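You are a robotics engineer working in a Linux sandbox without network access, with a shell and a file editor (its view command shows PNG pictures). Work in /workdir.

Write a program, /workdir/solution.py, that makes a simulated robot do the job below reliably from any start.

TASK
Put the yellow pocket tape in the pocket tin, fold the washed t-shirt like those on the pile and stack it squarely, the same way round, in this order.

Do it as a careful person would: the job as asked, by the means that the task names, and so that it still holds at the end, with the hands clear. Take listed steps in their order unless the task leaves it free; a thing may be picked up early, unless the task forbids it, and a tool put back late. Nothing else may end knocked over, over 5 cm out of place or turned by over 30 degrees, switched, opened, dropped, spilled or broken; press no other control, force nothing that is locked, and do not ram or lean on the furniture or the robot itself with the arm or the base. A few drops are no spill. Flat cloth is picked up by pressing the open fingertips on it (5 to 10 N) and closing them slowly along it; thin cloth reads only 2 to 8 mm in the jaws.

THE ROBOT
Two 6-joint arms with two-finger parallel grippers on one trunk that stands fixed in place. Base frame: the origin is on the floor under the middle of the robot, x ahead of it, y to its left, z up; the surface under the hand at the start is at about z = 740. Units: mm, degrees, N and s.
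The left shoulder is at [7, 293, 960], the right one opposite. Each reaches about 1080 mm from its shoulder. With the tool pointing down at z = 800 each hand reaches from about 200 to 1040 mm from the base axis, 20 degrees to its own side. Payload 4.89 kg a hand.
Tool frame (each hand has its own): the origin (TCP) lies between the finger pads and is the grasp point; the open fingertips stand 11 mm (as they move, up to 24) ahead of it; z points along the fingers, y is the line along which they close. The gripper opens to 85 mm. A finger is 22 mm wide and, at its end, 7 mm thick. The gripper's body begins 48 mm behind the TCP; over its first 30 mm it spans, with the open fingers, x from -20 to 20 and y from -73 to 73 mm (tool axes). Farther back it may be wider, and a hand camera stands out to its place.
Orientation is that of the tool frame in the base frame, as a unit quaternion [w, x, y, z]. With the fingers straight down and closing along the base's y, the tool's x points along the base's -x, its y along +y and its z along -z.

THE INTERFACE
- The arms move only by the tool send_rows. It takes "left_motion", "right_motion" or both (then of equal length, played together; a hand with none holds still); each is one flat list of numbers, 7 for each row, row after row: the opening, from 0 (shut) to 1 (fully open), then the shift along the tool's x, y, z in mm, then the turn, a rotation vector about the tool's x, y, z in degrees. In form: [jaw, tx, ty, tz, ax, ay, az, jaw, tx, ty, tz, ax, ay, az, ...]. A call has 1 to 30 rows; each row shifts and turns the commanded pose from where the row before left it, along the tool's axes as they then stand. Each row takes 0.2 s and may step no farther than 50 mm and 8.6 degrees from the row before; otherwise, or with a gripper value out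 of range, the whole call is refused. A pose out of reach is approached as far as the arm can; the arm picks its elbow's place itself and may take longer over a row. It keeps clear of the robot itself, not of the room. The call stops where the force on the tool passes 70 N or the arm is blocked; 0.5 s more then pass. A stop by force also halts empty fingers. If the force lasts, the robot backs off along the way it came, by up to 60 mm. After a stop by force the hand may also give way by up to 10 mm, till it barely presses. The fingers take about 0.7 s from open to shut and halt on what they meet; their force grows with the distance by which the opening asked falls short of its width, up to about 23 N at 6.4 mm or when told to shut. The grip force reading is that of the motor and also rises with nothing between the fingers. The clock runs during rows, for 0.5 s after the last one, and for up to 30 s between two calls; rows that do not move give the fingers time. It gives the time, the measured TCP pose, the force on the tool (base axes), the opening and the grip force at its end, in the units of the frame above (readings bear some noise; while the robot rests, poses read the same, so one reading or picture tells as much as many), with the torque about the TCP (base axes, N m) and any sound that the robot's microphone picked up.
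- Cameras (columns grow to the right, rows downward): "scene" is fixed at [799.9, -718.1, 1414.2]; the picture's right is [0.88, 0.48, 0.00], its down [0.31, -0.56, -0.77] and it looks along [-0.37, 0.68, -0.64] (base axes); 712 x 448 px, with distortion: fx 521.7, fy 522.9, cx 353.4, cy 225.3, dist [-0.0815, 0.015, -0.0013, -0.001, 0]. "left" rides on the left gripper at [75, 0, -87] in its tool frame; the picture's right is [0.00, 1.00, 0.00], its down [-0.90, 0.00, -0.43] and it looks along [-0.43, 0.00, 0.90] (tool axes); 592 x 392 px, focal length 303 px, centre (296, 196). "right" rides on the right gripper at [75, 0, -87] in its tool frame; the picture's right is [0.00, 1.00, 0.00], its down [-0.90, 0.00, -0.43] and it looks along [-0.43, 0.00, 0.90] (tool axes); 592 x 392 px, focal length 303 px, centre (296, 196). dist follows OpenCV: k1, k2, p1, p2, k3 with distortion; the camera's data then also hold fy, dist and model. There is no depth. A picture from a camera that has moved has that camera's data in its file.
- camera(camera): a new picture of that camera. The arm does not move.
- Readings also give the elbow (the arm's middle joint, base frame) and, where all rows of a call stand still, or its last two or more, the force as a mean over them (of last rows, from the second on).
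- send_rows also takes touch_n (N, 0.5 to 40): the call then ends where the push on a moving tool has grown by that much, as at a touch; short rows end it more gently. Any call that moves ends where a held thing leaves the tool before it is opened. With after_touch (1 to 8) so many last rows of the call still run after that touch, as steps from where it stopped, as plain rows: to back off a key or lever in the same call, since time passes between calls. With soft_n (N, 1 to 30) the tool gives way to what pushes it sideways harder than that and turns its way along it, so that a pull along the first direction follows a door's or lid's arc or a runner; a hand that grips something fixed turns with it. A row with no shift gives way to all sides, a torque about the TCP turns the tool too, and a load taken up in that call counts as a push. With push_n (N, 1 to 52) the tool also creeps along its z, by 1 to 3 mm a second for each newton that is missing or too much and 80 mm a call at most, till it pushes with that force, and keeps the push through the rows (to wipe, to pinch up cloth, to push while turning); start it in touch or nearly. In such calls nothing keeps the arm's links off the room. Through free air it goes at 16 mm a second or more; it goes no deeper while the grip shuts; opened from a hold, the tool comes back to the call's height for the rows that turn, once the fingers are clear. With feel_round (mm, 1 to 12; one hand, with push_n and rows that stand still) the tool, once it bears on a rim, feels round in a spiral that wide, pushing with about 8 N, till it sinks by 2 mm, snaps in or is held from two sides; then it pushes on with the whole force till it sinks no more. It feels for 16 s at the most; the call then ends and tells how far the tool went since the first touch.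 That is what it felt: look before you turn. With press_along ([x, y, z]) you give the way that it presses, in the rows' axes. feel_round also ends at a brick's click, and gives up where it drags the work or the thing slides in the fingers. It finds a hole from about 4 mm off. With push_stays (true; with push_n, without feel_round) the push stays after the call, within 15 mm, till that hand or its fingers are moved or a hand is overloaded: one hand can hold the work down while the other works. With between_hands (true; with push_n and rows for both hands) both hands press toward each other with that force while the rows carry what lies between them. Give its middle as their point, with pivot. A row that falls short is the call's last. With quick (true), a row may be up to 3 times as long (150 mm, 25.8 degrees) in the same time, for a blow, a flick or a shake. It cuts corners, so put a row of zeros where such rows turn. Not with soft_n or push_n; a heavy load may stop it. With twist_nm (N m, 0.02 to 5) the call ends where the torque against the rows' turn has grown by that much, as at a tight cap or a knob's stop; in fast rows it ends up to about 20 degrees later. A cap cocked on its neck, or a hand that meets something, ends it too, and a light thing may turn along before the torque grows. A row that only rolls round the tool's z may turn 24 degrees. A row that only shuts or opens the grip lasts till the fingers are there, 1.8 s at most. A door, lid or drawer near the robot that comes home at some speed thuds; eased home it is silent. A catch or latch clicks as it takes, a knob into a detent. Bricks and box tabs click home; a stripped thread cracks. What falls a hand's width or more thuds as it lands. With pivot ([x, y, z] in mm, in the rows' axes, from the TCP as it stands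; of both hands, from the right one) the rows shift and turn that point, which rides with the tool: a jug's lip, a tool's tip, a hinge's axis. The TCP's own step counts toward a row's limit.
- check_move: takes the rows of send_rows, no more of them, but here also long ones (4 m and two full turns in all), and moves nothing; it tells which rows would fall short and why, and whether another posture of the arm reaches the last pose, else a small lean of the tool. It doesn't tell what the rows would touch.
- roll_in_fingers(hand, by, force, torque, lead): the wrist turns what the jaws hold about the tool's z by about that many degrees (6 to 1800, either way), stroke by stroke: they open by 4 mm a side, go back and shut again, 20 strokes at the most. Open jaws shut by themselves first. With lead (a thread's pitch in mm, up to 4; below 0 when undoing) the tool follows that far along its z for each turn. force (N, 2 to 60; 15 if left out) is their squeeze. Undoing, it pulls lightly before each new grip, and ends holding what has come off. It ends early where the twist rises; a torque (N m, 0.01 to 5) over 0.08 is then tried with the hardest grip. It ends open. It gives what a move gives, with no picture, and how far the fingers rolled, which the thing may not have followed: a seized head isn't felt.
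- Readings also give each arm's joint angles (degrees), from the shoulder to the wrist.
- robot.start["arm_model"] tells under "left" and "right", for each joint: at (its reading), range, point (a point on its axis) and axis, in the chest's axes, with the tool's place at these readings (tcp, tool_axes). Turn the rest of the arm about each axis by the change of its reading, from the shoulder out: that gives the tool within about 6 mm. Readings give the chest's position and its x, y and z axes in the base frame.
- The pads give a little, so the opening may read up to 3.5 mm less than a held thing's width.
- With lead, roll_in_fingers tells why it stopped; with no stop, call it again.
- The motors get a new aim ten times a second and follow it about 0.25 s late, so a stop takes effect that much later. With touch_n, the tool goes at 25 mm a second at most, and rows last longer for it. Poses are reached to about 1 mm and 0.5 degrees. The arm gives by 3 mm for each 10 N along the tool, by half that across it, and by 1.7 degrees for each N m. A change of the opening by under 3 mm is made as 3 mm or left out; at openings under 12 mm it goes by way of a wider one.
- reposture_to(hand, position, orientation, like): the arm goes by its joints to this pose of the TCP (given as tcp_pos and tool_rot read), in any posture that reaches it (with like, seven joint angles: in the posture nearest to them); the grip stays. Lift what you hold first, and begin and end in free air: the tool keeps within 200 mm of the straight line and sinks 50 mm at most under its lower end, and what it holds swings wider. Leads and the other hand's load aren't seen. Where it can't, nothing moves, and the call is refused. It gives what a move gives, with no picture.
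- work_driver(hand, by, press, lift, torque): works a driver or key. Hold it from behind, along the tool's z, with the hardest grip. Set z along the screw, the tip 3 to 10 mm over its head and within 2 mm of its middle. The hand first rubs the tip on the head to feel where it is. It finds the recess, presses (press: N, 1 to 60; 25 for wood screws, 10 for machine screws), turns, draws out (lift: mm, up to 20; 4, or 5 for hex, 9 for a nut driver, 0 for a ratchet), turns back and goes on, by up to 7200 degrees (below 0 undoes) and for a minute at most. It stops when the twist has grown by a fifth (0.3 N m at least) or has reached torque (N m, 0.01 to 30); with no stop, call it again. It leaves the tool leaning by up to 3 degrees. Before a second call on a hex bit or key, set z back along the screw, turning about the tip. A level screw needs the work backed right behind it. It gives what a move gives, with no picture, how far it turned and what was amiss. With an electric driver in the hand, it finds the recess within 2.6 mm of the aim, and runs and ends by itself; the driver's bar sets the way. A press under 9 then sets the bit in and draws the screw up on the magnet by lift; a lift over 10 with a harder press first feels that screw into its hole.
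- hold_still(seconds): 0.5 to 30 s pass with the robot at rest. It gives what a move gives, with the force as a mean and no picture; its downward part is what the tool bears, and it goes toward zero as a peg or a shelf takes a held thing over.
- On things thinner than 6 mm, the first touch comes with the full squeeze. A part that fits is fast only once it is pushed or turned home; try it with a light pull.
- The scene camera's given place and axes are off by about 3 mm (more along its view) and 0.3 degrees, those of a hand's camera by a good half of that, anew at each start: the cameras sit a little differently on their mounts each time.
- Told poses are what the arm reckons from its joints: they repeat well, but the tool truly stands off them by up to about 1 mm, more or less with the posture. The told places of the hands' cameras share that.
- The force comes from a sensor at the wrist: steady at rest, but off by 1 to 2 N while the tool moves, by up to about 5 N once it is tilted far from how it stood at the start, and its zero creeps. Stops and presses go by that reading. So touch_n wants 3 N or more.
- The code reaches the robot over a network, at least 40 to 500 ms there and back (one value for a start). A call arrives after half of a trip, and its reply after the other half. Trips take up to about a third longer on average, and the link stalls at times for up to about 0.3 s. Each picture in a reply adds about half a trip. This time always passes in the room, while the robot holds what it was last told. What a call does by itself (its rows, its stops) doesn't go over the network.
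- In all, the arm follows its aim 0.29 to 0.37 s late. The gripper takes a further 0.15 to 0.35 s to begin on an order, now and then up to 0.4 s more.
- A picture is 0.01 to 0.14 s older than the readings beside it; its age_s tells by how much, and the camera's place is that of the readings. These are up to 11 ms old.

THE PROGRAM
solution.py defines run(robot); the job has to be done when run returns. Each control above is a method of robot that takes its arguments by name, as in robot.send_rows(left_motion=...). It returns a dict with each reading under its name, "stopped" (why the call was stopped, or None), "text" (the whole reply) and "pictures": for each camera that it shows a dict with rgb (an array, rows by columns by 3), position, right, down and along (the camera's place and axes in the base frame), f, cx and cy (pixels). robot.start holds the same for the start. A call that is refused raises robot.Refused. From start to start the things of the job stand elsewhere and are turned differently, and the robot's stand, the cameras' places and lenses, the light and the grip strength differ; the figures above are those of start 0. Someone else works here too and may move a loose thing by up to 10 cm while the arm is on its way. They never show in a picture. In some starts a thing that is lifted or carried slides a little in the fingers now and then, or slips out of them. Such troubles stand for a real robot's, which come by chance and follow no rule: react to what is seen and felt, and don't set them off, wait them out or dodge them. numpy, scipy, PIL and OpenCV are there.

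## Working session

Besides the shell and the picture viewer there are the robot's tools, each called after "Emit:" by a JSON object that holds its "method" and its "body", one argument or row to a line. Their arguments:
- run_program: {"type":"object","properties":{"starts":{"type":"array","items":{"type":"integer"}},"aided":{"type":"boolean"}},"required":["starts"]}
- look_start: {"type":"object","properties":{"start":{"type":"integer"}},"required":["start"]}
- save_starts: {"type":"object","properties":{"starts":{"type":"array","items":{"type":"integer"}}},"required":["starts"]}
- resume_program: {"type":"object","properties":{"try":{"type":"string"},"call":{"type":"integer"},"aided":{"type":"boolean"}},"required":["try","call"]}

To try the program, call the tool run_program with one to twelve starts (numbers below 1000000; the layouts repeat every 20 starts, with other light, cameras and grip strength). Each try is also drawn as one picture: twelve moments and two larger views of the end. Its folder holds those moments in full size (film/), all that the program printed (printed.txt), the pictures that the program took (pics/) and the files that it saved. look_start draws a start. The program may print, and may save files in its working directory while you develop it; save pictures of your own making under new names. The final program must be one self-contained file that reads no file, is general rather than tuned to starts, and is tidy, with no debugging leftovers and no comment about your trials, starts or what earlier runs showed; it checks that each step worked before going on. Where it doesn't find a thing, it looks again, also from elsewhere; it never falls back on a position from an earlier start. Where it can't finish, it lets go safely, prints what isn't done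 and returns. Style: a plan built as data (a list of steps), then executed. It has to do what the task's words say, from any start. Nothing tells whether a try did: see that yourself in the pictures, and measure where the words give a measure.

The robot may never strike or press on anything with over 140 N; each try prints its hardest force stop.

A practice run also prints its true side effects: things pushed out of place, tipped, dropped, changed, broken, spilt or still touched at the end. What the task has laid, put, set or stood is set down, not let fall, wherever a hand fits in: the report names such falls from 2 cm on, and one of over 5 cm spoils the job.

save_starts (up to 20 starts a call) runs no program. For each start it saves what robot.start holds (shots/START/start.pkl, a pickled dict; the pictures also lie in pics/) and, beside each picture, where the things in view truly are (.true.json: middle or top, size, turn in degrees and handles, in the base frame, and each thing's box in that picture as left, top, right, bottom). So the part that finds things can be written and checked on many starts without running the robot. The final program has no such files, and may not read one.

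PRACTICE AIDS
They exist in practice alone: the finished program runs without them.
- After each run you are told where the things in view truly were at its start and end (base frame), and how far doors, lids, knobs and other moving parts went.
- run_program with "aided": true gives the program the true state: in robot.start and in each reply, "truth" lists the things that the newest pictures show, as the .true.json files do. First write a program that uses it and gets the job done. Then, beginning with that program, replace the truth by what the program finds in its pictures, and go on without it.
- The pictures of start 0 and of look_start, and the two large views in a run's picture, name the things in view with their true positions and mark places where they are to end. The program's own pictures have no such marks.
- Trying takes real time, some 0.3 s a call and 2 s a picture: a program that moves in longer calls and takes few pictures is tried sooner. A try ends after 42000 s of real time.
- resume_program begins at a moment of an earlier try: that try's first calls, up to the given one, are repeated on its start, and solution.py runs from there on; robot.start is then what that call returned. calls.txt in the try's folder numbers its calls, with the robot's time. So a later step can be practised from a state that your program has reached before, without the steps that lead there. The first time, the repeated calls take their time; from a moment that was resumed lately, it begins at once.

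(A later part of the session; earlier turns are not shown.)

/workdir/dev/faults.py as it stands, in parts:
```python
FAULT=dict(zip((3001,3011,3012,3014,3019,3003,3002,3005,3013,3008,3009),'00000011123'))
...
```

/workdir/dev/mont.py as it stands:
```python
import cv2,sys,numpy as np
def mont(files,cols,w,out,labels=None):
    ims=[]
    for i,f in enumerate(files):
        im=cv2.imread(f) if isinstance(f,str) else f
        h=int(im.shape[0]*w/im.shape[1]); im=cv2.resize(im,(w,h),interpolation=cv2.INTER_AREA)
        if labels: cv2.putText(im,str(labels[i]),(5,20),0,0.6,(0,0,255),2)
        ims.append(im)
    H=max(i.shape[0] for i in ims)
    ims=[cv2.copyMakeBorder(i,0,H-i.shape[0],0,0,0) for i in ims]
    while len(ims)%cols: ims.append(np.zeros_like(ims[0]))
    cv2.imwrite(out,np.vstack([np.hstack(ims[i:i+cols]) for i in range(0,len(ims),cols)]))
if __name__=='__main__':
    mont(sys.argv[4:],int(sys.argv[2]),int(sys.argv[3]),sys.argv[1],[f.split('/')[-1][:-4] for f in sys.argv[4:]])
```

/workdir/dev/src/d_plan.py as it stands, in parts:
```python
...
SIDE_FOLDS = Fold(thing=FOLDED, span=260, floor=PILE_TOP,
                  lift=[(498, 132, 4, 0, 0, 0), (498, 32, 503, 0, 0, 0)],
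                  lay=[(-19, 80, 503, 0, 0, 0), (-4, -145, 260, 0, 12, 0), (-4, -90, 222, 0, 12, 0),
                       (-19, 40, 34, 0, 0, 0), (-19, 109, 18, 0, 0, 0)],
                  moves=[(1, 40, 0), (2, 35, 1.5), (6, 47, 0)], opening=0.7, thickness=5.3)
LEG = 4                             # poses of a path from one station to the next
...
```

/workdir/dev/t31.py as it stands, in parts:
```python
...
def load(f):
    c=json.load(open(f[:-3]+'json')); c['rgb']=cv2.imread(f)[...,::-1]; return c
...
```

```bash
cd /workdir/dev; cat mkvar.py; echo ------; cat x12.py; echo ------; cat log.py; echo ------; cat var0.py; echo -----; cat t34.py; echo -----; cat t33.py; echo ----; cat pk4.py; echo ----; cat pk5.py; echo ---; cat pk3.py; echo; cat faults.py; cat r1.py
```

```text
"""dev build with per-start parameters: python mkvar.py "LABELS" "dict of dicts" """
import sys,subprocess
subprocess.run(['./build.sh','log.py','x12.py']); s=open('../solution.py').read()
def rep(a,b):
    global s
    assert s.count(a)==1,a; s=s.replace(a,b)
rep("BOTH = LEFT, RIGHT = 0, 1\n",f"""BOTH = LEFT, RIGHT = 0, 1
import os
_L = {sys.argv[1]!r}; _L = _L[int(os.getcwd().split('start')[-1]) // 20 % len(_L)]
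V = dict(dc=0, inset=30, pitch=0, later=0, lay=None, moves=None); V.update({sys.argv[2]}[_L])
""")
rep("CREASE = 338 ","CREASE = 338 + V['dc'] ")
rep("lay=[(755, 0, 372, -90, 0, 10), (395, 0, 35, -90, 0, 20), (353, 0, 13, -90, 0, 22)]","lay=[(755 + V['dc'], 0, 372, -90, 0, 10), (395 + V['dc'], 0, 35, -90, 0, 20), (353 + V['dc'], 0, 13, -90, 0, 22)]")
rep("path[LEG * reached + 1:LEG * station + 1]","path[int(LEG * reached) + 1:int(LEG * station) + 1]")
rep("wanted = np.stack(np.broadcast_arrays(turns[0, ..., 0], rows","side = np.array([fold.thing is FOLDED, 0]); wanted = np.stack(np.broadcast_arrays(turns[0, ..., 0] + V['later'] * side * (rows[:, 2] > fold.floor + 60)[:, None, None], rows")
rep("0.3 * turns[:1, ..., 0]","0.3 * (turns[:1, ..., 0] - V['pitch'] * side) * (1 + 2 * side * (V['pitch'] != 0))")
open('../solution.py','w').write(s)
------

LABEL = _L
_a = CREASE + V['inset']; _m = (_a + 628) / 2
SIDE_FOLDS = SIDE_FOLDS._replace(span=628 - _a, lift=[(_m, *r[1:]) for r in SIDE_FOLDS.lift], lay=[(r[0] + _m - 498 - V['dc'] / 3, *r[1:]) for r in V['lay'] or SIDE_FOLDS.lay],
                                 moves=V['moves'] or [(1, 40, 0), (2, 35, 1.5), (3, 20, 0.5), (4, 14, 0), (4.5, 20, 0), (6, 20, 0)])
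print(LABEL, SIDE_FOLDS)
STOPS = []
def _follow(self, keys, **o):
    r = _follow0(self, keys, **o); f = sys._getframe(1)
    if f.f_code.co_name == 'fold' and f.f_locals['fold'].thing is FOLDED and f.f_locals.get('station', 0) >= 2:
        snap(self.robot, 'left'); STOPS.append((f.f_locals['station'], LAST[-1])); pickle.dump((f.f_locals['self'].pile, STOPS), open('stops.pkl', 'wb'))
    return r
Hands.follow = _follow
------

# ======================= DEV LOGGING
import os, sys, time, pickle
_LOG = open('log.txt', 'a'); _print = print
def print(*a, **k):
    _print(*a, file=_LOG, flush=True)
    if a and str(a[0]).startswith(('Could', 'Done', 'Not ')): _print(*a)
np.set_printoptions(linewidth=220, suppress=True, precision=1)
START = int(os.getcwd().split('start')[-1]); T0 = time.time(); TRUTH = {}; LAST = []
def _who():
    names = []; f = sys._getframe(2)
    while f and f.f_code.co_name != 'carry_out':
        names.append(f.f_code.co_name); f = f.f_back
    return '<'.join(n for n in names if n not in ('follow', '_follow', '_send', '<listcomp>'))[:45]
_send0 = Hands.send
def _send(self, motions, **o):
    st = _send0(self, motions, **o); r = self.readings
    print('%5.1f (%4d) %-40s' % (r['time'], time.time() - T0, _who()), *['| %s F%s w%.1f' % (np.round(self.poses[h]).astype(int), np.round(r[NAMES[h] + '_force']).astype(int), self.width(h)) for h in motions], (st or '')[:150], flush=True)
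    for line in r['text'].split('\n'):
        if 'reach' in line or 'short' in line or 'sound' in line or 'thud' in line: print('   !!', line[:250])
    return st
Hands.send = _send
def snap(robot, cam):
    rep = robot.camera(camera=cam); TRUTH['now'] = rep.get('truth', []); LAST.append(dict(rep['pictures'][cam]))
    return rep['pictures'][cam]
Hands.picture = lambda self, hand: View(snap(self.robot, NAMES[hand]))
def truth(name):
    return [t for t in TRUTH.get('now', []) if name in t['name'] and 'centre' in t]
def cloth(tag='', frame=None):
    t = truth('washed')
    if t:
        t = t[0]; P = np.array(t['own_corners'] + [t['neck']])
        if frame is not None: P[:, :2] = [relative(frame, p) for p in P]
        print('   cloth', tag, 'top', t['top_z'], P.round().astype(int).tolist(), 'open', t['lies_open'])
_locate0 = locate
def locate(views, thing, near=None):
    p = _locate0(views, thing, near)
    key = {'tape': 'pocket tape', 'tin': 'pocket tin', 'pile': 'folded', 'stack': 'folded'}.get(thing.name)
    print('   found', thing.name, p, 'shift', None if p is None or near is None else np.r_[relative(near, p), p[2] - near[2]], [(t['centre'], t['yaw'] + 90 * (key == 'folded')) for t in truth(key)][:1] if key else '')
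    if not key and p is not None: cloth('seen', p)
    return p
_moved0 = has_moved
def has_moved(views, thing, pose):
    o = np.abs(edge_offsets(views, thing, pose, 40)); print('   MOVED?', (o > 25).sum(), (o <= 25).sum(), np.nanmedian(o).round(1))
    return _moved0(views, thing, pose)
_follow0 = Hands.follow
def _follow(self, keys, **o):
    r = _follow0(self, keys, **o)
    if sys._getframe(1).f_code.co_name == 'fold': snap(self.robot, 'scene'); cloth()
    return r
Hands.follow = _follow
_plan_layout0 = plan_layout
def plan_layout(*a):
    r = _plan_layout0(*a); print('   PLAN half', middle(FOLDED, r[1]), r[1][2], 'spot', r[2], 'args', a); return r
def _can(self, path):
    t = self.robot.check_move(**arguments(self.rows(path, BOTH)))['text']
    print('   CHECK', margins(path, self.far_edge).min(0), t[:300].replace('\n', ' '))
    return 'fall short' not in t
Hands.can_follow = _can
def sideviews(job):
    """keeps the last look from above and adds an oblique look at the stack from the right"""
    h = job.hands; c = job.pile; out = dict(pose=c, top=LAST[-1], label=LABEL); cloth('final', c)
    if job.look_of_pile is not STACK: return
    n = unit(c[2] - 90); best = None
    for lean in (20, 30, 10):
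        yaw = bearing(RIGHT, c[:2] + 330 * n) + wrap(c[2] - 90 - bearing(RIGHT, c[:2] + 330 * n))
        pose = np.r_[c[:2] + 330 * n, 1000, yaw + (180 if yaw < 0 else -180), -n * lean]
        pose[:3] -= tool_frame(pose)[1].apply(CAMERA)
        if best is None and margins(np.array([[PARKED[LEFT], pose]]), h.far_edge).min() > 10: best = pose
    if best is not None:
        try: h.travel({RIGHT: best}); h.picture(RIGHT); out['side'] = LAST[-1]
        except Trouble as e: print('   view failed', e)
    pickle.dump(out, open('stack.pkl', 'wb'))
LABEL = ''
PLAN.insert(-2, Step('views', sideviews, 1, True))
------
def variant(t0, f_end, f_turn, rise=12, shear=15, low=(69, 34), back=(55, 38), step=47, s=-19, span=260):
    Lr = 219 + t0; a = -(Lr - f_end + 25) / 2 + 2; end = a + Lr - f_end - 4; z = Lr + 9 - f_turn; t = z - Lr - 17 + a + f_end - 7; top = Lr + 152
    return SIDE_FOLDS._replace(lift=[(498, t0, 4, 0, 0, 0), (498, t0 - 100, top, 0, 0, 0)], span=span,
        lay=[(s, t + top - z - 18, top, 0, 0, 0), (s + shear, t, z, 0, rise, 0), (s + shear, t + back[0], z - back[1], 0, rise, 0), (s, end - low[0], low[1], 0, 0, 0), (s, end, 18, 0, 0, 0)],
        moves=[(1, 40, 0), (2, 35, 1.5), (6, step, 0)])
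-----
import sys,glob,pickle
exec(''.join(open(f'/workdir/dev/src/{f}.py').read() for f in ('a_head','b_vision')))
from faults import FAULT
def bare(view,pile,t0,t1):
    grid=np.stack(np.meshgrid(np.arange(-186,-40.),np.arange(t0,t1,2.),indexing='ij'),-1)
    return (view.sample('top',placed(pile,grid),PILE_TOP+5)>.5).any(1).nonzero()[0].max(initial=0)
if __name__=='__main__':
  for f in sorted(glob.glob('/workdir/runs/03[23]*/stops.pkl'),key=lambda f:FAULT[int(f.split('start')[-1][:4])]):
    n=int(f.split('start')[-1][:4]); p,S=pickle.load(open(f,'rb')); S=dict(S[::-1]); lab=pickle.load(open(f[:-9]+'stack.pkl','rb'))['label']
    print(n,lab,FAULT[n],[[int(bare(v,p,*w)) for w in ((-150,-120),(-160,-120),(-175,-120))] for v in (View(S[4]),View(S[4.5]))])
-----
import sys,glob,pickle,numpy as np,cv2
from mont import mont
from pk3 import unit
from faults import FAULT
st=float(sys.argv[1]); cells=[]
for f in sorted(glob.glob('/workdir/runs/03[23]*/stops.pkl'),key=lambda f:FAULT[int(f.split('start')[-1][:4])]):
    n=int(f.split('start')[-1][:4]); p,S=pickle.load(open(f,'rb')); c=dict(S[::-1])[st]
    s,t=np.meshgrid(np.arange(-40,-220,-1.5),np.arange(-30,-300,-1.5),indexing='ij')
    P=p[:2]+s[...,None]*unit(p[2])+t[...,None]*unit(p[2]+90)
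    r=(np.concatenate([P,np.full(s.shape+(1,),805)],-1)-c['position'])@np.array([c['right'],c['down'],c['along']]).T
    uv=np.float32(r[...,:2]/r[...,2:]*c['f']+[c['cx']-.5,c['cy']-.5]); im=cv2.remap(np.array(c['rgb'])[...,::-1].copy(),uv[...,0],uv[...,1],cv2.INTER_CUBIC)
    cv2.rectangle(im,(-5,-5),(round(113/1.5),round(146/1.5)),(0,255,0),1); cv2.putText(im,f'{n} f{FAULT[n]}',(3,114),0,.45,(255,255,255)); cells.append(im)
mont(cells,8,180,sys.argv[2])
----
"""compact packet montage: top view and the side view of the right crease corner; sorted by label"""
import sys,glob,pickle,numpy as np,cv2
from mont import mont
from pk3 import ortho,unit
cells=[]
F=sum((glob.glob(f'/workdir/runs/{r}*/stack.pkl') for r in sys.argv[1:]),[])
for lab,n,_,d in sorted((d["label"],int(f.split("start")[-1].split("/")[0]),f,d) for f in F for d in [pickle.load(open(f,"rb"))]):
    a=ortho(d['top'],d['pose'],812,f"{n} L{n%20} {lab}",res=1.5,s0=-205,s1=200,w=180); b=np.zeros((90,240,3),np.uint8)
    if 'side' in d:
        c=d['side']; p=d['pose']; P=np.r_[p[:2]-60*unit(p[2])-130*unit(p[2]+90),800]; r=np.array([c['right'],c['down'],c['along']])@(P-c['position']); u,v=r[:2]/r[2]*c['f']+[c['cx'],c['cy']]
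        b=cv2.getRectSubPix(np.array(c['rgb'])[...,::-1].copy(),(240,90),(float(u),float(v)))[::-1]
    cells.append(np.vstack([a,b]))
mont(cells,6,240,'/workdir/dev/a.png')
----
"""packet from above + hanging crease + corner at the turn, sorted by label"""
import sys,glob,pickle,numpy as np,cv2
from mont import mont
from pk3 import ortho
from t30 import view
cells=[]
F=sum((glob.glob(f'/workdir/runs/{r}*/stack.pkl') for r in sys.argv[1:]),[])
for lab,n,f,d in sorted((d['label'],int(f.split('start')[-1].split('/')[0]),f,d) for f in F for d in [pickle.load(open(f,'rb'))]):
    a=ortho(d['top'],d['pose'],812,f"{n} L{n%20} {lab}",res=1.8,s0=-205,s1=200,w=180); p,S=pickle.load(open(f[:-9]+'stops.pkl','rb')); S=dict(S[::-1])
    cells.append(np.vstack([a,view(S[2],p,(-150,60,200),f=330,size=(200,110)),view(S[4],p,(-150,-110,50),f=270,size=(200,110))]))
mont(cells,6,200,'/workdir/dev/a.png')
---
"""packet views from stack.pkl"""
import sys,glob,pickle,os,numpy as np,cv2
sys.path.insert(0,'/workdir/dev')
from mont import mont
unit=lambda a:np.array([np.cos(np.radians(a)),np.sin(np.radians(a))])
def ortho(c,pose,z,label,res=1.5,s0=-230,s1=220,w=195):
    S,T=np.meshgrid(np.arange(s1,s0,-res),np.arange(w,-w,-res),indexing='ij')
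    P=np.array(pose[:2])+S[...,None]*unit(pose[2])+T[...,None]*unit(pose[2]+90)
    r=(np.concatenate([P,np.full(S.shape+(1,),z)],-1)-c['position'])@np.array([c['right'],c['down'],c['along']]).T
    uv=np.float32(r[...,:2]/r[...,2:]*c['f']+[c['cx']-.5,c['cy']-.5])
    im=cv2.remap(np.array(c['rgb'])[...,::-1].copy(),uv[...,0],uv[...,1],cv2.INTER_CUBIC)
    px=lambda s,t:(int(round((w-t)/res)),int(round((s1-s)/res)))
    cv2.rectangle(im,px(-186,-143),px(186,143),(0,255,0),1); cv2.putText(im,label,(3,14),0,0.5,(255,255,255),1)
    return im
if __name__=='__main__':
    cells=[]
    for f in sorted(sum((glob.glob(f'/workdir/runs/{r}*/stack.pkl') for r in sys.argv[1:]),[]),key=lambda f:int(f.split('start')[-1].split('/')[0])%20):
        d=pickle.load(open(f,'rb')); n=int(f.split('start')[-1].split('/')[0])
        a=ortho(d['top'],d['pose'],812,f"{n} L{n%20} {d['label']}")
        b=np.zeros((300,186,3),np.uint8)
        if 'side' in d: b=cv2.resize(cv2.rotate(np.array(d['side']['rgb'])[110:370,110:530,::-1],cv2.ROTATE_90_CLOCKWISE),(186,300),interpolation=cv2.INTER_AREA)
        cells.append(np.hstack([a,b]))
    mont(cells,3,cells[0].shape[1],'/workdir/dev/a.png')

FAULT=dict(zip((3001,3011,3012,3014,3019,3003,3002,3005,3013,3008,3009),'00000011123'))
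FAULT.update(zip((4000,4005,4006,4009,4013,4015,4024,4025,4029,4030,4033,4036,4042,4045,4047,4049,4053,4057,4060,4065,4068,4069,4073,4078),'032210130230001203000320'))
FAULT.update(zip((7005,7008,7009,7010,7013,7017,7025,7026,7029,7030,7033,7037),'321003000300'))
FAULT.update(zip((7085,7089,7090,7097,7045,7049,7050,7057,7065,7069,7070,7077),'300330030303'))
FAULT.update(zip((7105,7109,7110,7117,7125,7129,7130,7137,7145,7149,7150,7157),'003003231320'))

import re, glob, ast
def lay_from_log():
    log = open(sorted(glob.glob(f'/workdir/runs/02[256]_start{START}/log.txt'))[0]).read(); num = lambda s: np.array([float(v) for v in s.split()])
    return (num(re.findall(r'found half-folded shirt \[([^\]]*)\]', log)[-1]), num(re.findall(r'found pile \[([^\]]*)\]', log)[-1]),
            float(re.findall(r'far=np.float64\(([\d.]*)', log)[0]))
def run(robot):
    global LABEL
    Q = [l for l in open('/workdir/dev/queue.txt').read().split('\n') if l.strip()]; open('/workdir/dev/queue.txt', 'w').write('\n'.join(Q[1:]))
    LABEL, expr = Q[0].split(' ', 1); V = eval(expr); print(LABEL, expr); fold = V['fold']; print(fold.lay)
    job = Job(robot); h = job.hands; h.jaws = [0, 0]; sh, job.pile, h.far_edge = lay_from_log()
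    paths = plan_fold(fold, sh, job.pile, job.pile, h.far_edge)
    path = [p for p in paths if np.abs(p[2 * LEG, :, 3] - h.poses[:, 3]).max() < 60][0]
    if 'off' in V:
        off = np.zeros((len(fold.lay) + 2, 2, 6))
        for (k, hand), v in V['off'].items(): off[k, hand] = v
        for a in (0, 4): off[..., a:a + 2] = placed((0, 0, job.pile[2]), off[..., a:a + 2].reshape(-1, 2)).reshape(-1, 2, 2)
        path = path + finer(off, LEG)
    print('margins', margins(path[2 * LEG:], h.far_edge, job.pile).min(0), '\n', path[2 * LEG::LEG, 0])
    if np.abs(path[2 * LEG] - h.poses).max() > 6: h.follow(path[2 * LEG:2 * LEG + 1], step=15, ramp=3); h.rest(1.0)
    shots = []; reached = 2
    for station, step, seconds in fold.moves[2:]:
        h.follow(path[int(LEG * reached) + 1:int(LEG * station) + 1], step=step, ramp=V.get('ramp', 5)); reached = station
        if seconds: h.rest(seconds)
        if V.get('film'): shots.append(snap(robot, 'scene'))
    if shots: pickle.dump((job.pile, shots), open('shots.pkl', 'wb'))
    job.release(); job.look_of_pile = STACK
    h.follow(path[path[:, :, 2].min(1) > fold.floor + 130][-1:])
    h.look({RIGHT: middle(STACK, job.pile)}, 540, job.pile[2] + 90); sideviews(job); print('Done', LABEL)
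```

```bash
cd /workdir; ls runs | tail -50; ls runs/033_start7157 runs/033_start7157/* | head -80; df -h . | tail -1
```

```text
026_start4015
026_start4025
026_start4030
026_start4036
026_start4042
026_start4045
026_start4057
026_start4060
026_start4065
026_start4068
027_start3009
028_start3009
029_start3009
030_start3009
031_start7005
031_start7008
031_start7009
031_start7010
031_start7013
031_start7017
031_start7025
031_start7026
031_start7029
031_start7030
031_start7033
031_start7037
032_start7045
032_start7049
032_start7050
032_start7057
032_start7065
032_start7069
032_start7070
032_start7077
032_start7085
032_start7089
032_start7090
032_start7097
033_start7105
033_start7109
033_start7110
033_start7117
033_start7125
033_start7129
033_start7130
033_start7137
033_start7145
033_start7149
033_start7150
033_start7157
runs/033_start7157/calls.txt
runs/033_start7157/film.png
runs/033_start7157/log.txt
runs/033_start7157/printed.txt
runs/033_start7157/solution.py
runs/033_start7157/stack.pkl
runs/033_start7157/stops.pkl

runs/033_start7157:
calls.txt
film
film.png
log.txt
pics
printed.txt
solution.py
stack.pkl
stops.pkl

runs/033_start7157/film:
00_0s.png
01_14s.png
02_39s.png
03_49s.png
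04_64s.png
05_90s.png
06_109s.png
07_136s.png
08_165s.png
09_184s.png
10_219s.png
11_243s.png

runs/033_start7157/pics:
000_left.json
000_left.png
000_right.json
000_right.png
000_scene.json
000_scene.png
002_left.json
002_left.png
003_right.json
003_right.png
006_left.json
006_left.png
007_right.json
007_right.png
010_left.json
010_left.png
012_left.json
012_left.png
024_left.json
024_left.png
027_left.json
027_left.png
029_right.json
029_right.png
034_left.json
034_left.png
035_right.json
035_right.png
052_right.json
052_right.png
055_right.json
055_right.png
066_right.json
066_right.png
068_right.json
068_right.png
072_left.json
072_left.png
073_right.json
073_right.png
081_left.json
081_left.png
084_left.json
084_left.png
088_left.json
088_left.png
/dev/vda        252G  4.1G   78G   6% /
```

```bash
cd /workdir/dev; export OMP_NUM_THREADS=1; python t34.py; python t33.py 4 a.png; python - <<'E'
import pickle,glob,cv2,numpy as np
from mont import mont
from faults import FAULT
cells=[]
for n in (7105,7110,7117,7129,7145,7157):
    f=glob.glob(f'/workdir/runs/03*_start{n}/stops.pkl')[0]; p,S=pickle.load(open(f,'rb')); S=dict(S[::-1])
    for st in (3,4):
        im=np.array(S[st]['rgb'])[...,::-1].copy(); cv2.putText(im,f'{n} st{st} f{FAULT[n]}',(5,20),0,.6,(255,255,255),2); cells.append(im)
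mont(cells,4,400,'b.png')
E
```

```text
7157 P 0 [[46, 46, 48], [39, 39, 38]]
7050 U 0 [[27, 27, 26], [26, 26, 145]]
7117 C 0 [[27, 29, 30], [21, 22, 23]]
7049 U 0 [[36, 40, 40], [33, 33, 145]]
7089 T 0 [[35, 39, 40], [30, 31, 33]]
7090 T 0 [[35, 36, 38], [32, 32, 145]]
7109 C 0 [[30, 34, 40], [28, 29, 34]]
7125 I 0 [[27, 29, 34], [17, 145, 145]]
7065 W 0 [[44, 47, 111], [42, 49, 145]]
7105 C 0 [[22, 22, 22], [20, 144, 145]]
7070 W 0 [[48, 48, 52], [45, 48, 145]]
7145 P 1 [[47, 50, 54], [46, 46, 46]]
7130 I 2 [[55, 61, 62], [55, 55, 56]]
7150 P 2 [[55, 55, 55], [38, 41, 41]]
7110 C 3 [[59, 63, 63], [40, 43, 50]]
7085 T 3 [[55, 63, 63], [42, 44, 48]]
7137 I 3 [[64, 71, 73], [64, 65, 65]]
7149 P 3 [[61, 61, 61], [51, 54, 54]]
7129 I 3 [[55, 58, 58], [51, 52, 52]]
7077 W 3 [[100, 100, 101], [61, 62, 67]]
7057 U 3 [[88, 88, 89], [60, 60, 59]]
7097 T 3 [[79, 79, 79], [48, 51, 51]]
7045 U 3 [[45, 54, 54], [36, 36, 145]]
7069 W 3 [[74, 82, 82], [68, 69, 70]]
```

View /workdir/dev/a.png

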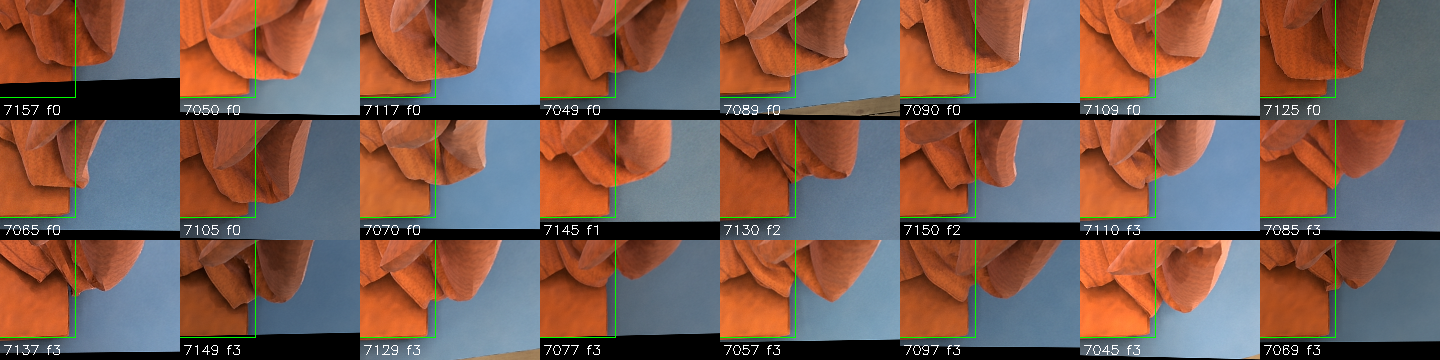

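View /workdir/dev/b.png

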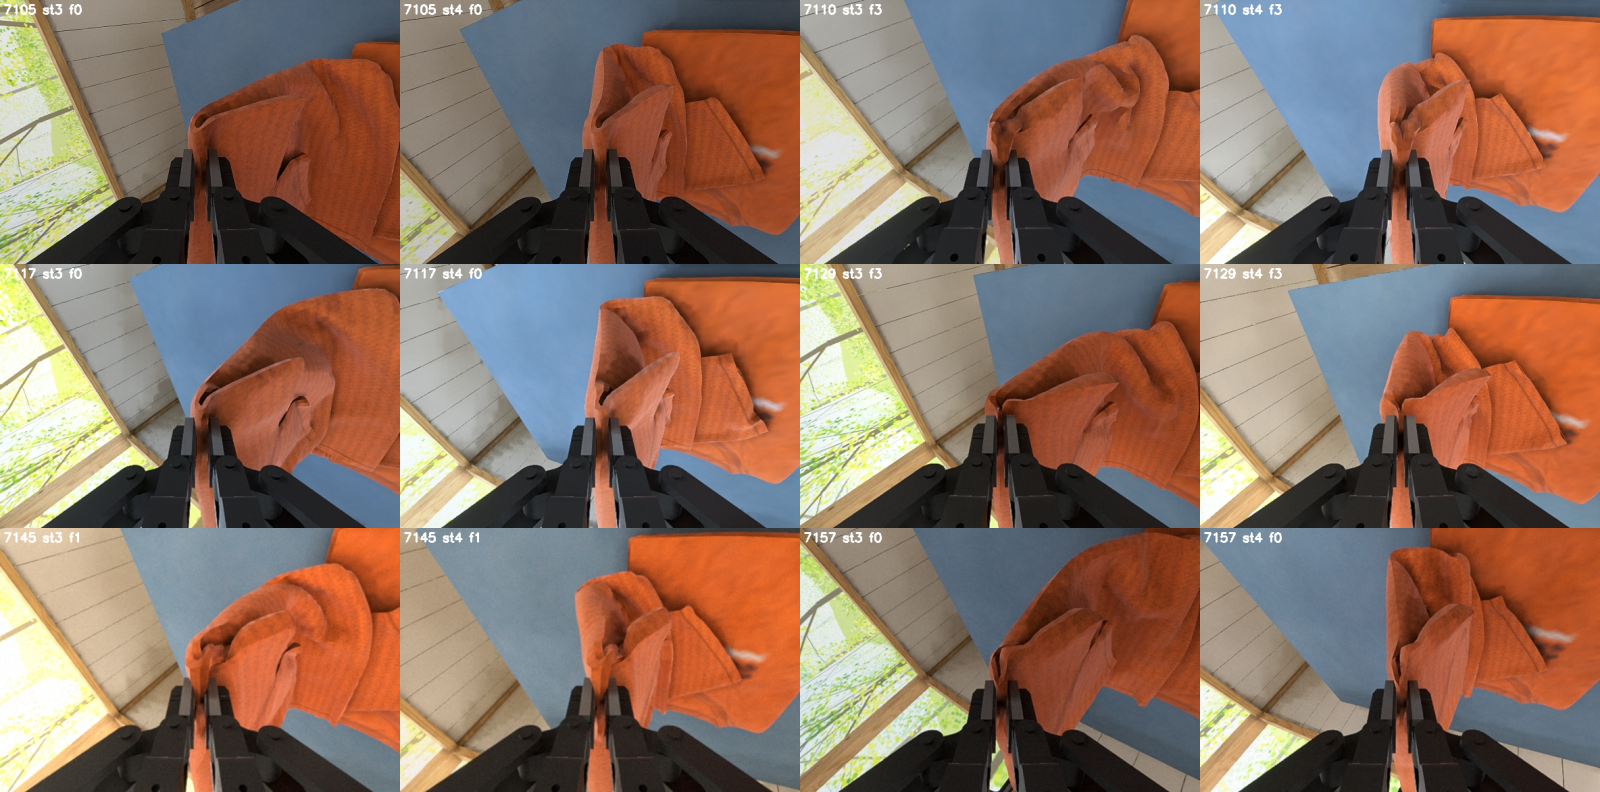

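```bash
cd /workdir/dev; export OMP_NUM_THREADS=1; cp -r src src_033
python - <<'E'
def rep(f,a,b):
    s=open(f).read(); assert s.count(a)==1,a; open(f,'w').write(s.replace(a,b))
rep('src/b_vision.py',"CREASE = 338 ","CREASE = 327 ")
rep('src/d_plan.py',"lay=[(755, 0, 372, -90, 0, 10), (395, 0, 35, -90, 0, 20), (353, 0, 13, -90, 0, 22)]","lay=[(744, 0, 372, -90, 0, 10), (384, 0, 35, -90, 0, 20), (342, 0, 13, -90, 0, 22)]")
rep('src/d_plan.py',"span=260","span=271")
rep('src/d_plan.py',"lift=[(498, 132, 4, 0, 0, 0), (498, 32, 503, 0, 0, 0)]","lift=[(492.5, 132, 4, 0, 0, 0), (492.5, 32, 503, 0, 0, 0)]")
rep('src/d_plan.py',"""lay=[(-19, 80, 503, 0, 0, 0), (-4, -145, 260, 0, 12, 0), (-4, -90, 222, 0, 12, 0),
                       (-19, 40, 34, 0, 0, 0), (-19, 109, 18, 0, 0, 0)],
                  moves=[(1, 40, 0), (2, 35, 1.5), (6, 47, 0)]""","""lay=[(-21, 80, 503, 0, 0, 0), (-6, -145, 260, 0, 12, 0), (-6, -90, 222, 0, 12, 0),
                       (-21, 40, 34, 0, 0, 0), (-21, 109, 18, 0, 0, 0)],
                  moves=[(1, 40, 0), (2, 35, 1.5), (3, 20, 0.5), (4, 14, 0), (6, 20, 0)]""")
E
cat test_plan.py; cat mock.py | head -80; grep -h "PLAN half" ../runs/02[256]*/log.txt | head -0; for k in $(seq 0 19); do f=$(ls -d ../runs/02[2-6]_start* ../runs/031* | awk -F start -v k=$k '$2%20==k' | tail -1); echo $k $f $(grep "found pile" $f/log.txt | tail -1 | cut -c1-40) $(grep "fold<fold_onto" $f/log.txt | sed -n '/^ *[0-9.]* ( *[0-9]*) fold</p' | sed -n 2p | cut -c1-14,55-170); done
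```

```text
import sys,pickle,time
exec(''.join(open(f'/workdir/dev/src/{f}.py').read() for f in ('a_head','b_vision','c_arm','d_plan')))
from layouts import layout
np.set_printoptions(linewidth=200,suppress=True)
def rand(k):
    g=np.random.default_rng(k); hem=g.choice([238,288,338,388],p=[.3,.3,.3,.1]); cy=g.choice([-140,-190,-240,-290,-340],p=[.15,.3,.3,.15,.1]); u=g.uniform
    return dict(hem=float(hem),cy=float(cy),tin=(hem+u(170,350),cy+u(325,500),u(-36,36)),pile=(hem+u(175,320),cy-u(475,590),u(-20,20)))
_pf=plan_fold; N=[0]
def plan_fold(*a): N[0]+=1; return _pf(*a)
for k in map(int,sys.argv[1:]):
    L=layout(k) if k<20 else rand(k); t0=time.time(); N[0]=0
    shirt=np.array([L['hem'],L['cy'],0.]); pile=np.array(L['pile'],float); far=L['hem']+757; tin=np.array(L['tin'],float)
    try: cross,place,spot=plan_layout(shirt,tin,pile,Edges(L['hem']-35,far,L['cy']+735))
    except Trouble as e: print(k,{a:np.round(b).tolist() for a,b in L.items()},'none',N[0]//2,flush=True); continue
    n=N[0]//2; t=time.time()-t0; sides=plan_fold(SIDE_FOLDS,place,spot,spot,far)[0]; r=relative(pile,spot); A=placed(place,FOLDED_AREA)
    print(k,'half',np.round(middle(FOLDED,place)),place[2],'left %.0f skew %.0f'%(r[1],np.degrees(np.arctan2(-r[0],r[1]))),'spot',np.round(spot),'min',[round(margins(with_ends(P),far,q).min()) for P,q in ((cross[0],pile),(sides,spot))],'clear %.0f %.0f'%(separation(A,placed(tin,TIN.outline)),separation(A,swept_by(pile,spot))),'n',n,'t %.0f'%t,flush=True)
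import sys,pickle,time,json
exec(''.join(open(f).read() for f in sorted(__import__('glob').glob('/workdir/dev/src/[a-z]_*.py'))))
from layouts import layout
from views import views as saved
np.set_printoptions(linewidth=200,suppress=True,precision=0)
class Robot:
    class Refused(Exception): pass
    def __init__(s,k):
        s.start=pickle.load(open(f'/workdir/shots/{k}/start.pkl','rb')); s.r=dict(s.start); s.t=0; s.worst=[]; s.yaw=[0,0]; s.calls=0
    def send_rows(s,**kw):
        s.calls+=1; r=dict(s.r); r['stopped']=None; P=[]; n=max(len(v)//7 for k,v in kw.items() if 'motion' in k)
        assert 1<=n<=30
        for h in BOTH:
            p=np.array(r[NAMES[h]+'_tcp_pos']); R=Rotation.from_quat(np.roll(r[NAMES[h]+'_tool_rot'],-1)); Q=[]
            rows=np.reshape(kw.get(NAMES[h]+'_motion',[-1,0,0,0,0,0,0]*n),(-1,7)); assert len(rows)==n
            for row in rows:
                assert np.linalg.norm(row[1:4])<=50 and np.linalg.norm(row[4:])<=8.6,row
                p=p+R.apply(row[1:4]); R=R*Rotation.from_rotvec(row[4:],degrees=True); Q.append(hand_pose(p,R,s.yaw[h])); s.yaw[h]=Q[-1][3]
            r[NAMES[h]+'_tcp_pos']=p; r[NAMES[h]+'_tool_rot']=np.roll(R.as_quat(),1); P.append(Q)
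            r[NAMES[h]+'_joint angles']=[0,(-1 if h else 1)*Q[-1][3]]
            if row[0]>=0: assert row[0]<=1; r[NAMES[h]+'_grip_width']=max(7,85*row[0]) if not (row[0]==.5) else 52
        m=margins(np.array(P).swapaxes(0,1),FAR).min(0); s.t+=n*.2+.8
        if m.min()<10: print('   call',s.calls,*[sys._getframe(i).f_code.co_name for i in (3,4,5)],m)
        s.r=r; return r
    def check_move(s,**kw): return {'text':'ok'}
    def hold_still(s,seconds): s.t+=seconds; return s.r
    def camera(s,camera): return {'pictures':{camera:None}}
View=lambda p:None; has_moved=lambda *a:False
_pl=plan_layout
def plan_layout(*a):
    r=_pl(*a); print('   half',middle(FOLDED,r[1]),r[1][2],'spot',r[2]); return r
_pf=plan_fold
def plan_fold(*a):
    r=_pf(*a)
    if sys._getframe(1).f_code.co_name=='fold_onto_pile': print('   sides',margins(r[0],a[-1],a[-2]).min(0))
    return r
for k in map(int,sys.argv[1:]):
    L=layout(k); FAR=L['hem']+752; t=[t for t in saved(k)['truth'] if 'tape' in t['name']][0]
    T={'tape':np.array([*t['centre'][:2],t['yaw']]),'tin':np.array(L['tin']),'shirt':np.array([L['hem'],L['cy'],0.]),'pile':np.array(L['pile'],float)}
    def locate(views,thing,near=None):
        if near is None: return T[thing.name]
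        return near
    table_edges=lambda v:Edges(L['hem']-38,FAR,L['cy']+735)
    print('layout',k); r=Robot(k); t0=time.time(); run(r); print('  time %.0f calls %d cpu %.0f'%(r.t,r.calls,time.time()-t0),flush=True)
0 ../runs/026_start4060 found pile [ 373.4 -495. -3.2] shi 181.8 (3579) f| [ 228 -418 1304 -178 -19 -38] F[ 2 -1 -1] w7.5 | [ 487 -430 1304 -3 -4 -2] F[-1 1 0] w7.5
1 ../runs/022_start3001 found pile [ 472.2 -463.8 -15.9] shi 158.8 (2554) f| [ 352 -347 1303 -16 4 -29] F[ 0 -1 -2] w6.0 | [ 600 -417 1303 -16 7 -5] F[ 0 1 -1] w7.6
2 ../runs/026_start4042 found pile [ 468.7 -424.3 1.6] shi 176.7 (3341) f| [ 316 -334 1320 1 5 -28] F[2 0 1] w7.5 | [ 577 -329 1319 1 6 -2] F[-1 2 -1] w6.1
3 ../runs/022_start3003 found pile [ 437.6 -463.9 -10.2] shi 146.7 (2496) f| [ 307 -359 1302 -10 7 -27] F[ 0 -1 0] w8.4 | [ 560 -405 1303 -10 8 -6] F[ 0 0 -2] w6.6
4 ../runs/025_start4024 found pile [ 412.5 -459.6 1.5] shi 181.0 (3692) f| [ 262 -388 1310 -178 8 -31] F[0 2 0] w8.0 | [ 522 -381 1307 2 20 2] F[-1 1 -1] w7.6
5 ../runs/031_start7025 found pile [ 532.1 -446.5 -13.9] shi 156.5 (3458) f| [ 406 -333 1303 -14 3 -32] F[0 0 1] w6.4 | [ 659 -396 1301 -14 6 -1] F[ 0 1 -1] w7.6
6 ../runs/031_start7026 found pile [ 556.2 -434.4 -3.1] shi 180.8 (3212) f| [ 410 -345 1306 -3 5 -33] F[ 1 -1 0] w6.7 | [ 671 -361 1303 -3 6 -6] F[-1 1 -1] w7.3
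7 ../runs/025_start4047 found pile [ 414. -424.5 6.1] shi 154.9 (3284) f| [ 257 -349 1320 8 6 -27] F[-1 2 0] w7.1 | [ 514 -321 1319 6 7 1] F[ 0 0 -1] w8.0
8 ../runs/031_start7008 found pile [ 541.3 -427.4 3.3] shi 166.9 (3443) f| [ 389 -356 1301 4 9 -31] F[1 0 0] w7.2 | [ 647 -341 1302 3 10 20] F[0 0 0] w7.5
9 ../runs/031_start7029 found pile [ 572.1 -437.8 -7.6] shi 170.1 (3405) f| [ 434 -338 1305 -8 10 -32] F[ 0 -1 0] w8.1 | [ 692 -373 1303 -8 9 -2] F[-1 1 -1] w8.1
10 ../runs/031_start7030 found pile [ 562.5 -421.6 -9.3] shi 188.8 (3715) f| [ 429 -319 1302 -9 7 -30] F[-1 1 -1] w8.4 | [ 685 -361 1303 -9 5 -5] F[ 0 0 -1] w7.6
11 ../runs/022_start3011 found pile [ 491.4 -398.4 12.4] shi 181.4 (2803) f| [ 329 -353 1305 13 3 -29] F[ 0 0 -2] w7.6 | [ 582 -297 1304 12 11 -1] F[0 0 0] w6.4
12 ../runs/022_start3012 found pile [ 396. -421.1 3.9] shi 150.4 (2276) f| [ 240 -351 1301 -173 12 -32] F[1 0 0] w8.0 | [ 503 -336 1298 4 12 -5] F[-2 0 -2] w6.4
13 ../runs/031_start7033 found pile [ 514.1 -428.2 -2. ] shi 175.9 (3359) f| [ 369 -344 1301 -2 1 -31] F[ 0 1 -1] w6.7 | [ 628 -353 1303 -2 4 -1] F[ 0 1 -1] w7.2
14 ../runs/022_start3014 found pile [ 453.5 -424.6 6.4] shi 154.4 (2713) f| [ 298 -362 1303 7 9 -27] F[ 2 0 -1] w6.5 | [ 554 -333 1303 6 9 0] F[1 0 0] w6.8
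15 ../runs/026_start4015 found pile [ 458.5 -381.4 8.9] shi 165.7 (3098) f| [ 302 -348 1305 9 4 -28] F[ 2 2 -1] w5.6 | [ 559 -307 1305 9 5 -1] F[ 0 1 -2] w7.6
16 ../runs/026_start4036 found pile [ 556.5 -418.7 -4.5] shi 180.8 (3092) f| [ 415 -331 1310 -4 10 -30] F[ 0 -1 -3] w8.0 | [ 674 -351 1309 -4 7 -3] F[0 0 0] w7.6
17 ../runs/031_start7037 found pile [ 591.3 -458.4 -12.8] shi 153.5 (3264) f| [ 461 -347 1304 -13 6 -38] F[2 1 0] w6.4 | [ 718 -404 1303 -13 6 -5] F[-1 1 -1] w7.6
18 ../runs/025_start4078 found pile [ 524.8 -431.6 1.1] shi 159.4 (3274) f| [ 376 -365 1306 1 7 -33] F[0 0 0] w6.8 | [ 635 -359 1306 1 7 -4] F[-1 0 -1] w6.5
19 ../runs/022_start3019 found pile [ 405.2 -409.4 23.1] shi 160.9 (2364) f| [ 236 -394 1303 -155 4 -31] F[3 0 0] w6.5 | [ 477 -294 1301 23 8 9] F[-1 0 -2] w6.0
```

```bash
cd /workdir; grep -v "^   " runs/033_start7110/log.txt | cut -c1-175 | sed -n '30,80p'; for d in runs/033*; do echo $d $(stat -c %y $d/log.txt | cut -c12-19) $(grep -v "^   " $d/log.txt | grep "^ *[0-9]" | tail -1 | cut -c1-14); done
```

```text
114.3 (1487) move<slide_pile<fetch_pile               | [ 523 -993  734 -101    0    0] F[0 0 0] w84.8 
115.9 (1493) move<slide_pile<fetch_pile               | [ 526 -969  734 -100    0    0] F[ 0 -2 -1] w84.8 
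120.9 (1524) move<slide_pile<fetch_pile               | [ 538 -583  736 -101    0    0] F[ 0 -2  0] w85.1 
122.0 (1528) move<slide_pile<fetch_pile               | [ 533 -607  733 -101    0    0] F[1 0 0] w84.8 
128.8 (1543) travel<look<find<see_pile<slide_pile<fetch_pi | [ 450  330 1000    0    0    0] F[-1 -1  0] w34.4 | [ 558 -379 1156   79   -2  -12] F[ 0 -1 -1] w84.8 
132.7 (1554) travel<look<find<see_folded<fold_onto_pile | [ 450  330 1000    0    0    0] F[0 0 0] w34.4 | [ 594   16 1155   92    0  -12] F[0 0 0] w84.8 
140.9 (1574) travel<approach<fold<fold_onto_pile      | [724 123 893 -88   0   0] F[ 0 -1  0] w59.2 | [ 735 -146  895  -88    0   -1] F[0 0 0] w59.9 
143.2 (1581) pinch<fold<fold_onto_pile                | [723 124 777 -88   0   0] F[ 0 -1  1] w59.2 | [ 732 -147  778  -88    0   -1] F[0 0 0] w59.9 
144.8 (1602) pinch<fold<fold_onto_pile                | [723 123 747 -88   0   0] F[0 0 0] w59.2 | [ 732 -147  747  -88    0   -1] F[0 0 0] w59.9 
154.0 (2080) grip<pinch<fold<fold_onto_pile           | [724 124 745 -88   0  -1] F[1 0 8] w8.5 | [ 733 -147  746  -88    0   -1] F[-1  0  8] w6.8 
158.2 (2341) fold<fold_onto_pile                      | [ 624  118 1240  -88   -7    3] F[ 0  0 -1] w7.6 | [ 634 -150 1239  -88   -1   -5] F[ 0  1 -1] w6.8 
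162.6 (2533) fold<fold_onto_pile                      | [ 416 -323 1303  -10    6  -29] F[2 0 0] w7.6 | [ 682 -369 1303  -10    7   -4] F[0 0 0] w6.8 
170.0 (2932) fold<fold_onto_pile                      | [ 392 -546 1054  -10   13  -39] F[ 2 -1  0] w7.6 | [ 660 -593 1067  -10    8   -9] F[0 0 0] w6.8 
174.0 (3222) fold<fold_onto_pile                      | [ 401 -492 1016  -10   10  -25] F[ 1 -1  0] w7.6 | [ 668 -538 1029  -10    1   -7] F[ 0  0 -1] w6.8 
177.1 (3402) fold<fold_onto_pile                      | [ 405 -427  925   -9    5  -13] F[ 0 -1  0] w7.6 | [ 671 -473  930  -10    1   -4] F[0 0 0] w6.8 
180.9 (3707) fold<fold_onto_pile                      | [ 421 -293  819  -10    0    0] F[ 0 -2  2] w7.6 | [ 688 -340  819  -10    2    0] F[ 0 -1  1] w6.8 
183.0 (3883) grip<release<fold<fold_onto_pile         | [ 421 -293  819  -10    0    0] F[ 0 -1  0] w33.7 | [ 688 -340  818  -10    2    0] F[1 0 0] w34.0 
184.6 (3978) withdraw<release<fold<fold_onto_pile     | [ 421 -294  879  -10    0    0] F[ 0 -1 -1] w33.7 | [ 687 -340  878  -10    2    0] F[0 0 0] w34.0 
186.7 (3984) fold<fold_onto_pile                      | [ 403 -459  971  -10    7  -19] F[1 0 0] w33.7 | [ 669 -506  980  -10    1   -5] F[0 1 0] w34.0 
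191.7 (4001) travel<look<find<check_stack             | [ 450  330 1001    0    0    0] F[ 0 -1  0] w33.7 | [ 565 -376 1155   80   -2  -12] F[ 0 -1  0] w34.0 
195.4 (4014) travel<sideviews                         | [ 450  330 1001    0    0    0] F[ 0 -1  0] w33.7 | [ 518 -647  921   80    4   20] F[0 1 0] w34.0 
202.1 (4037) travel<slide_pile<return_pile            | [ 450  330 1000    0    0    0] F[ 0 -1  0] w33.7 | [ 571 -250  855 -100   -2  -10] F[0 0 0] w85.1 
203.7 (4044) move<slide_pile<return_pile              | [ 570 -249  808 -100   -2  -10] F[0 0 0] w85.1 
207.5 (4056) move<slide_pile<return_pile              | [ 572 -249  734 -100   -2  -10] F[0 0 0] w85.1 
209.1 (4061) move<slide_pile<return_pile              | [ 566 -273  734 -100   -2  -10] F[0 0 0] w85.1 
214.1 (4355) move<slide_pile<return_pile              | [ 556 -660  734 -100   -2  -10] F[0 3 1] w85.1 
215.3 (4385) move<slide_pile<return_pile              | [ 561 -638  733 -100   -2  -10] F[0 0 0] w85.1 
219.7 (4400) travel<look<find<see_pile<slide_pile<return_p | [ 450  330 1000    0    0    0] F[ 1 -1  0] w33.7 | [ 538 -864 1157 -100    2   12] F[1 0 0] w85.1 
224.2 (4416) travel<park                              | [ 450  330 1000    0    0    0] F[ 0 -1  0] w33.7 | [ 449 -680 1000    0    0    0] F[1 0 0] w85.1 
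Done.
runs/033_start7105 11:43:50 230.3 (4738) t
runs/033_start7109 12:00:50 252.4 (5722) t
runs/033_start7110 11:38:27 224.2 (4416) t
runs/033_start7117 11:46:37 248.9 (4867) t
runs/033_start7125 11:46:39 232.9 (4908) t
runs/033_start7129 11:38:02 215.9 (4390) t
runs/033_start7130 11:54:52 242.8 (5400) t
runs/033_start7137 11:54:38 226.7 (5386) t
runs/033_start7145 11:52:42 241.0 (5234) t
runs/033_start7149 11:46:31 216.6 (4860) t
runs/033_start7150 11:44:55 223.6 (4767) t
runs/033_start7157 11:52:31 243.2 (5225) t
```

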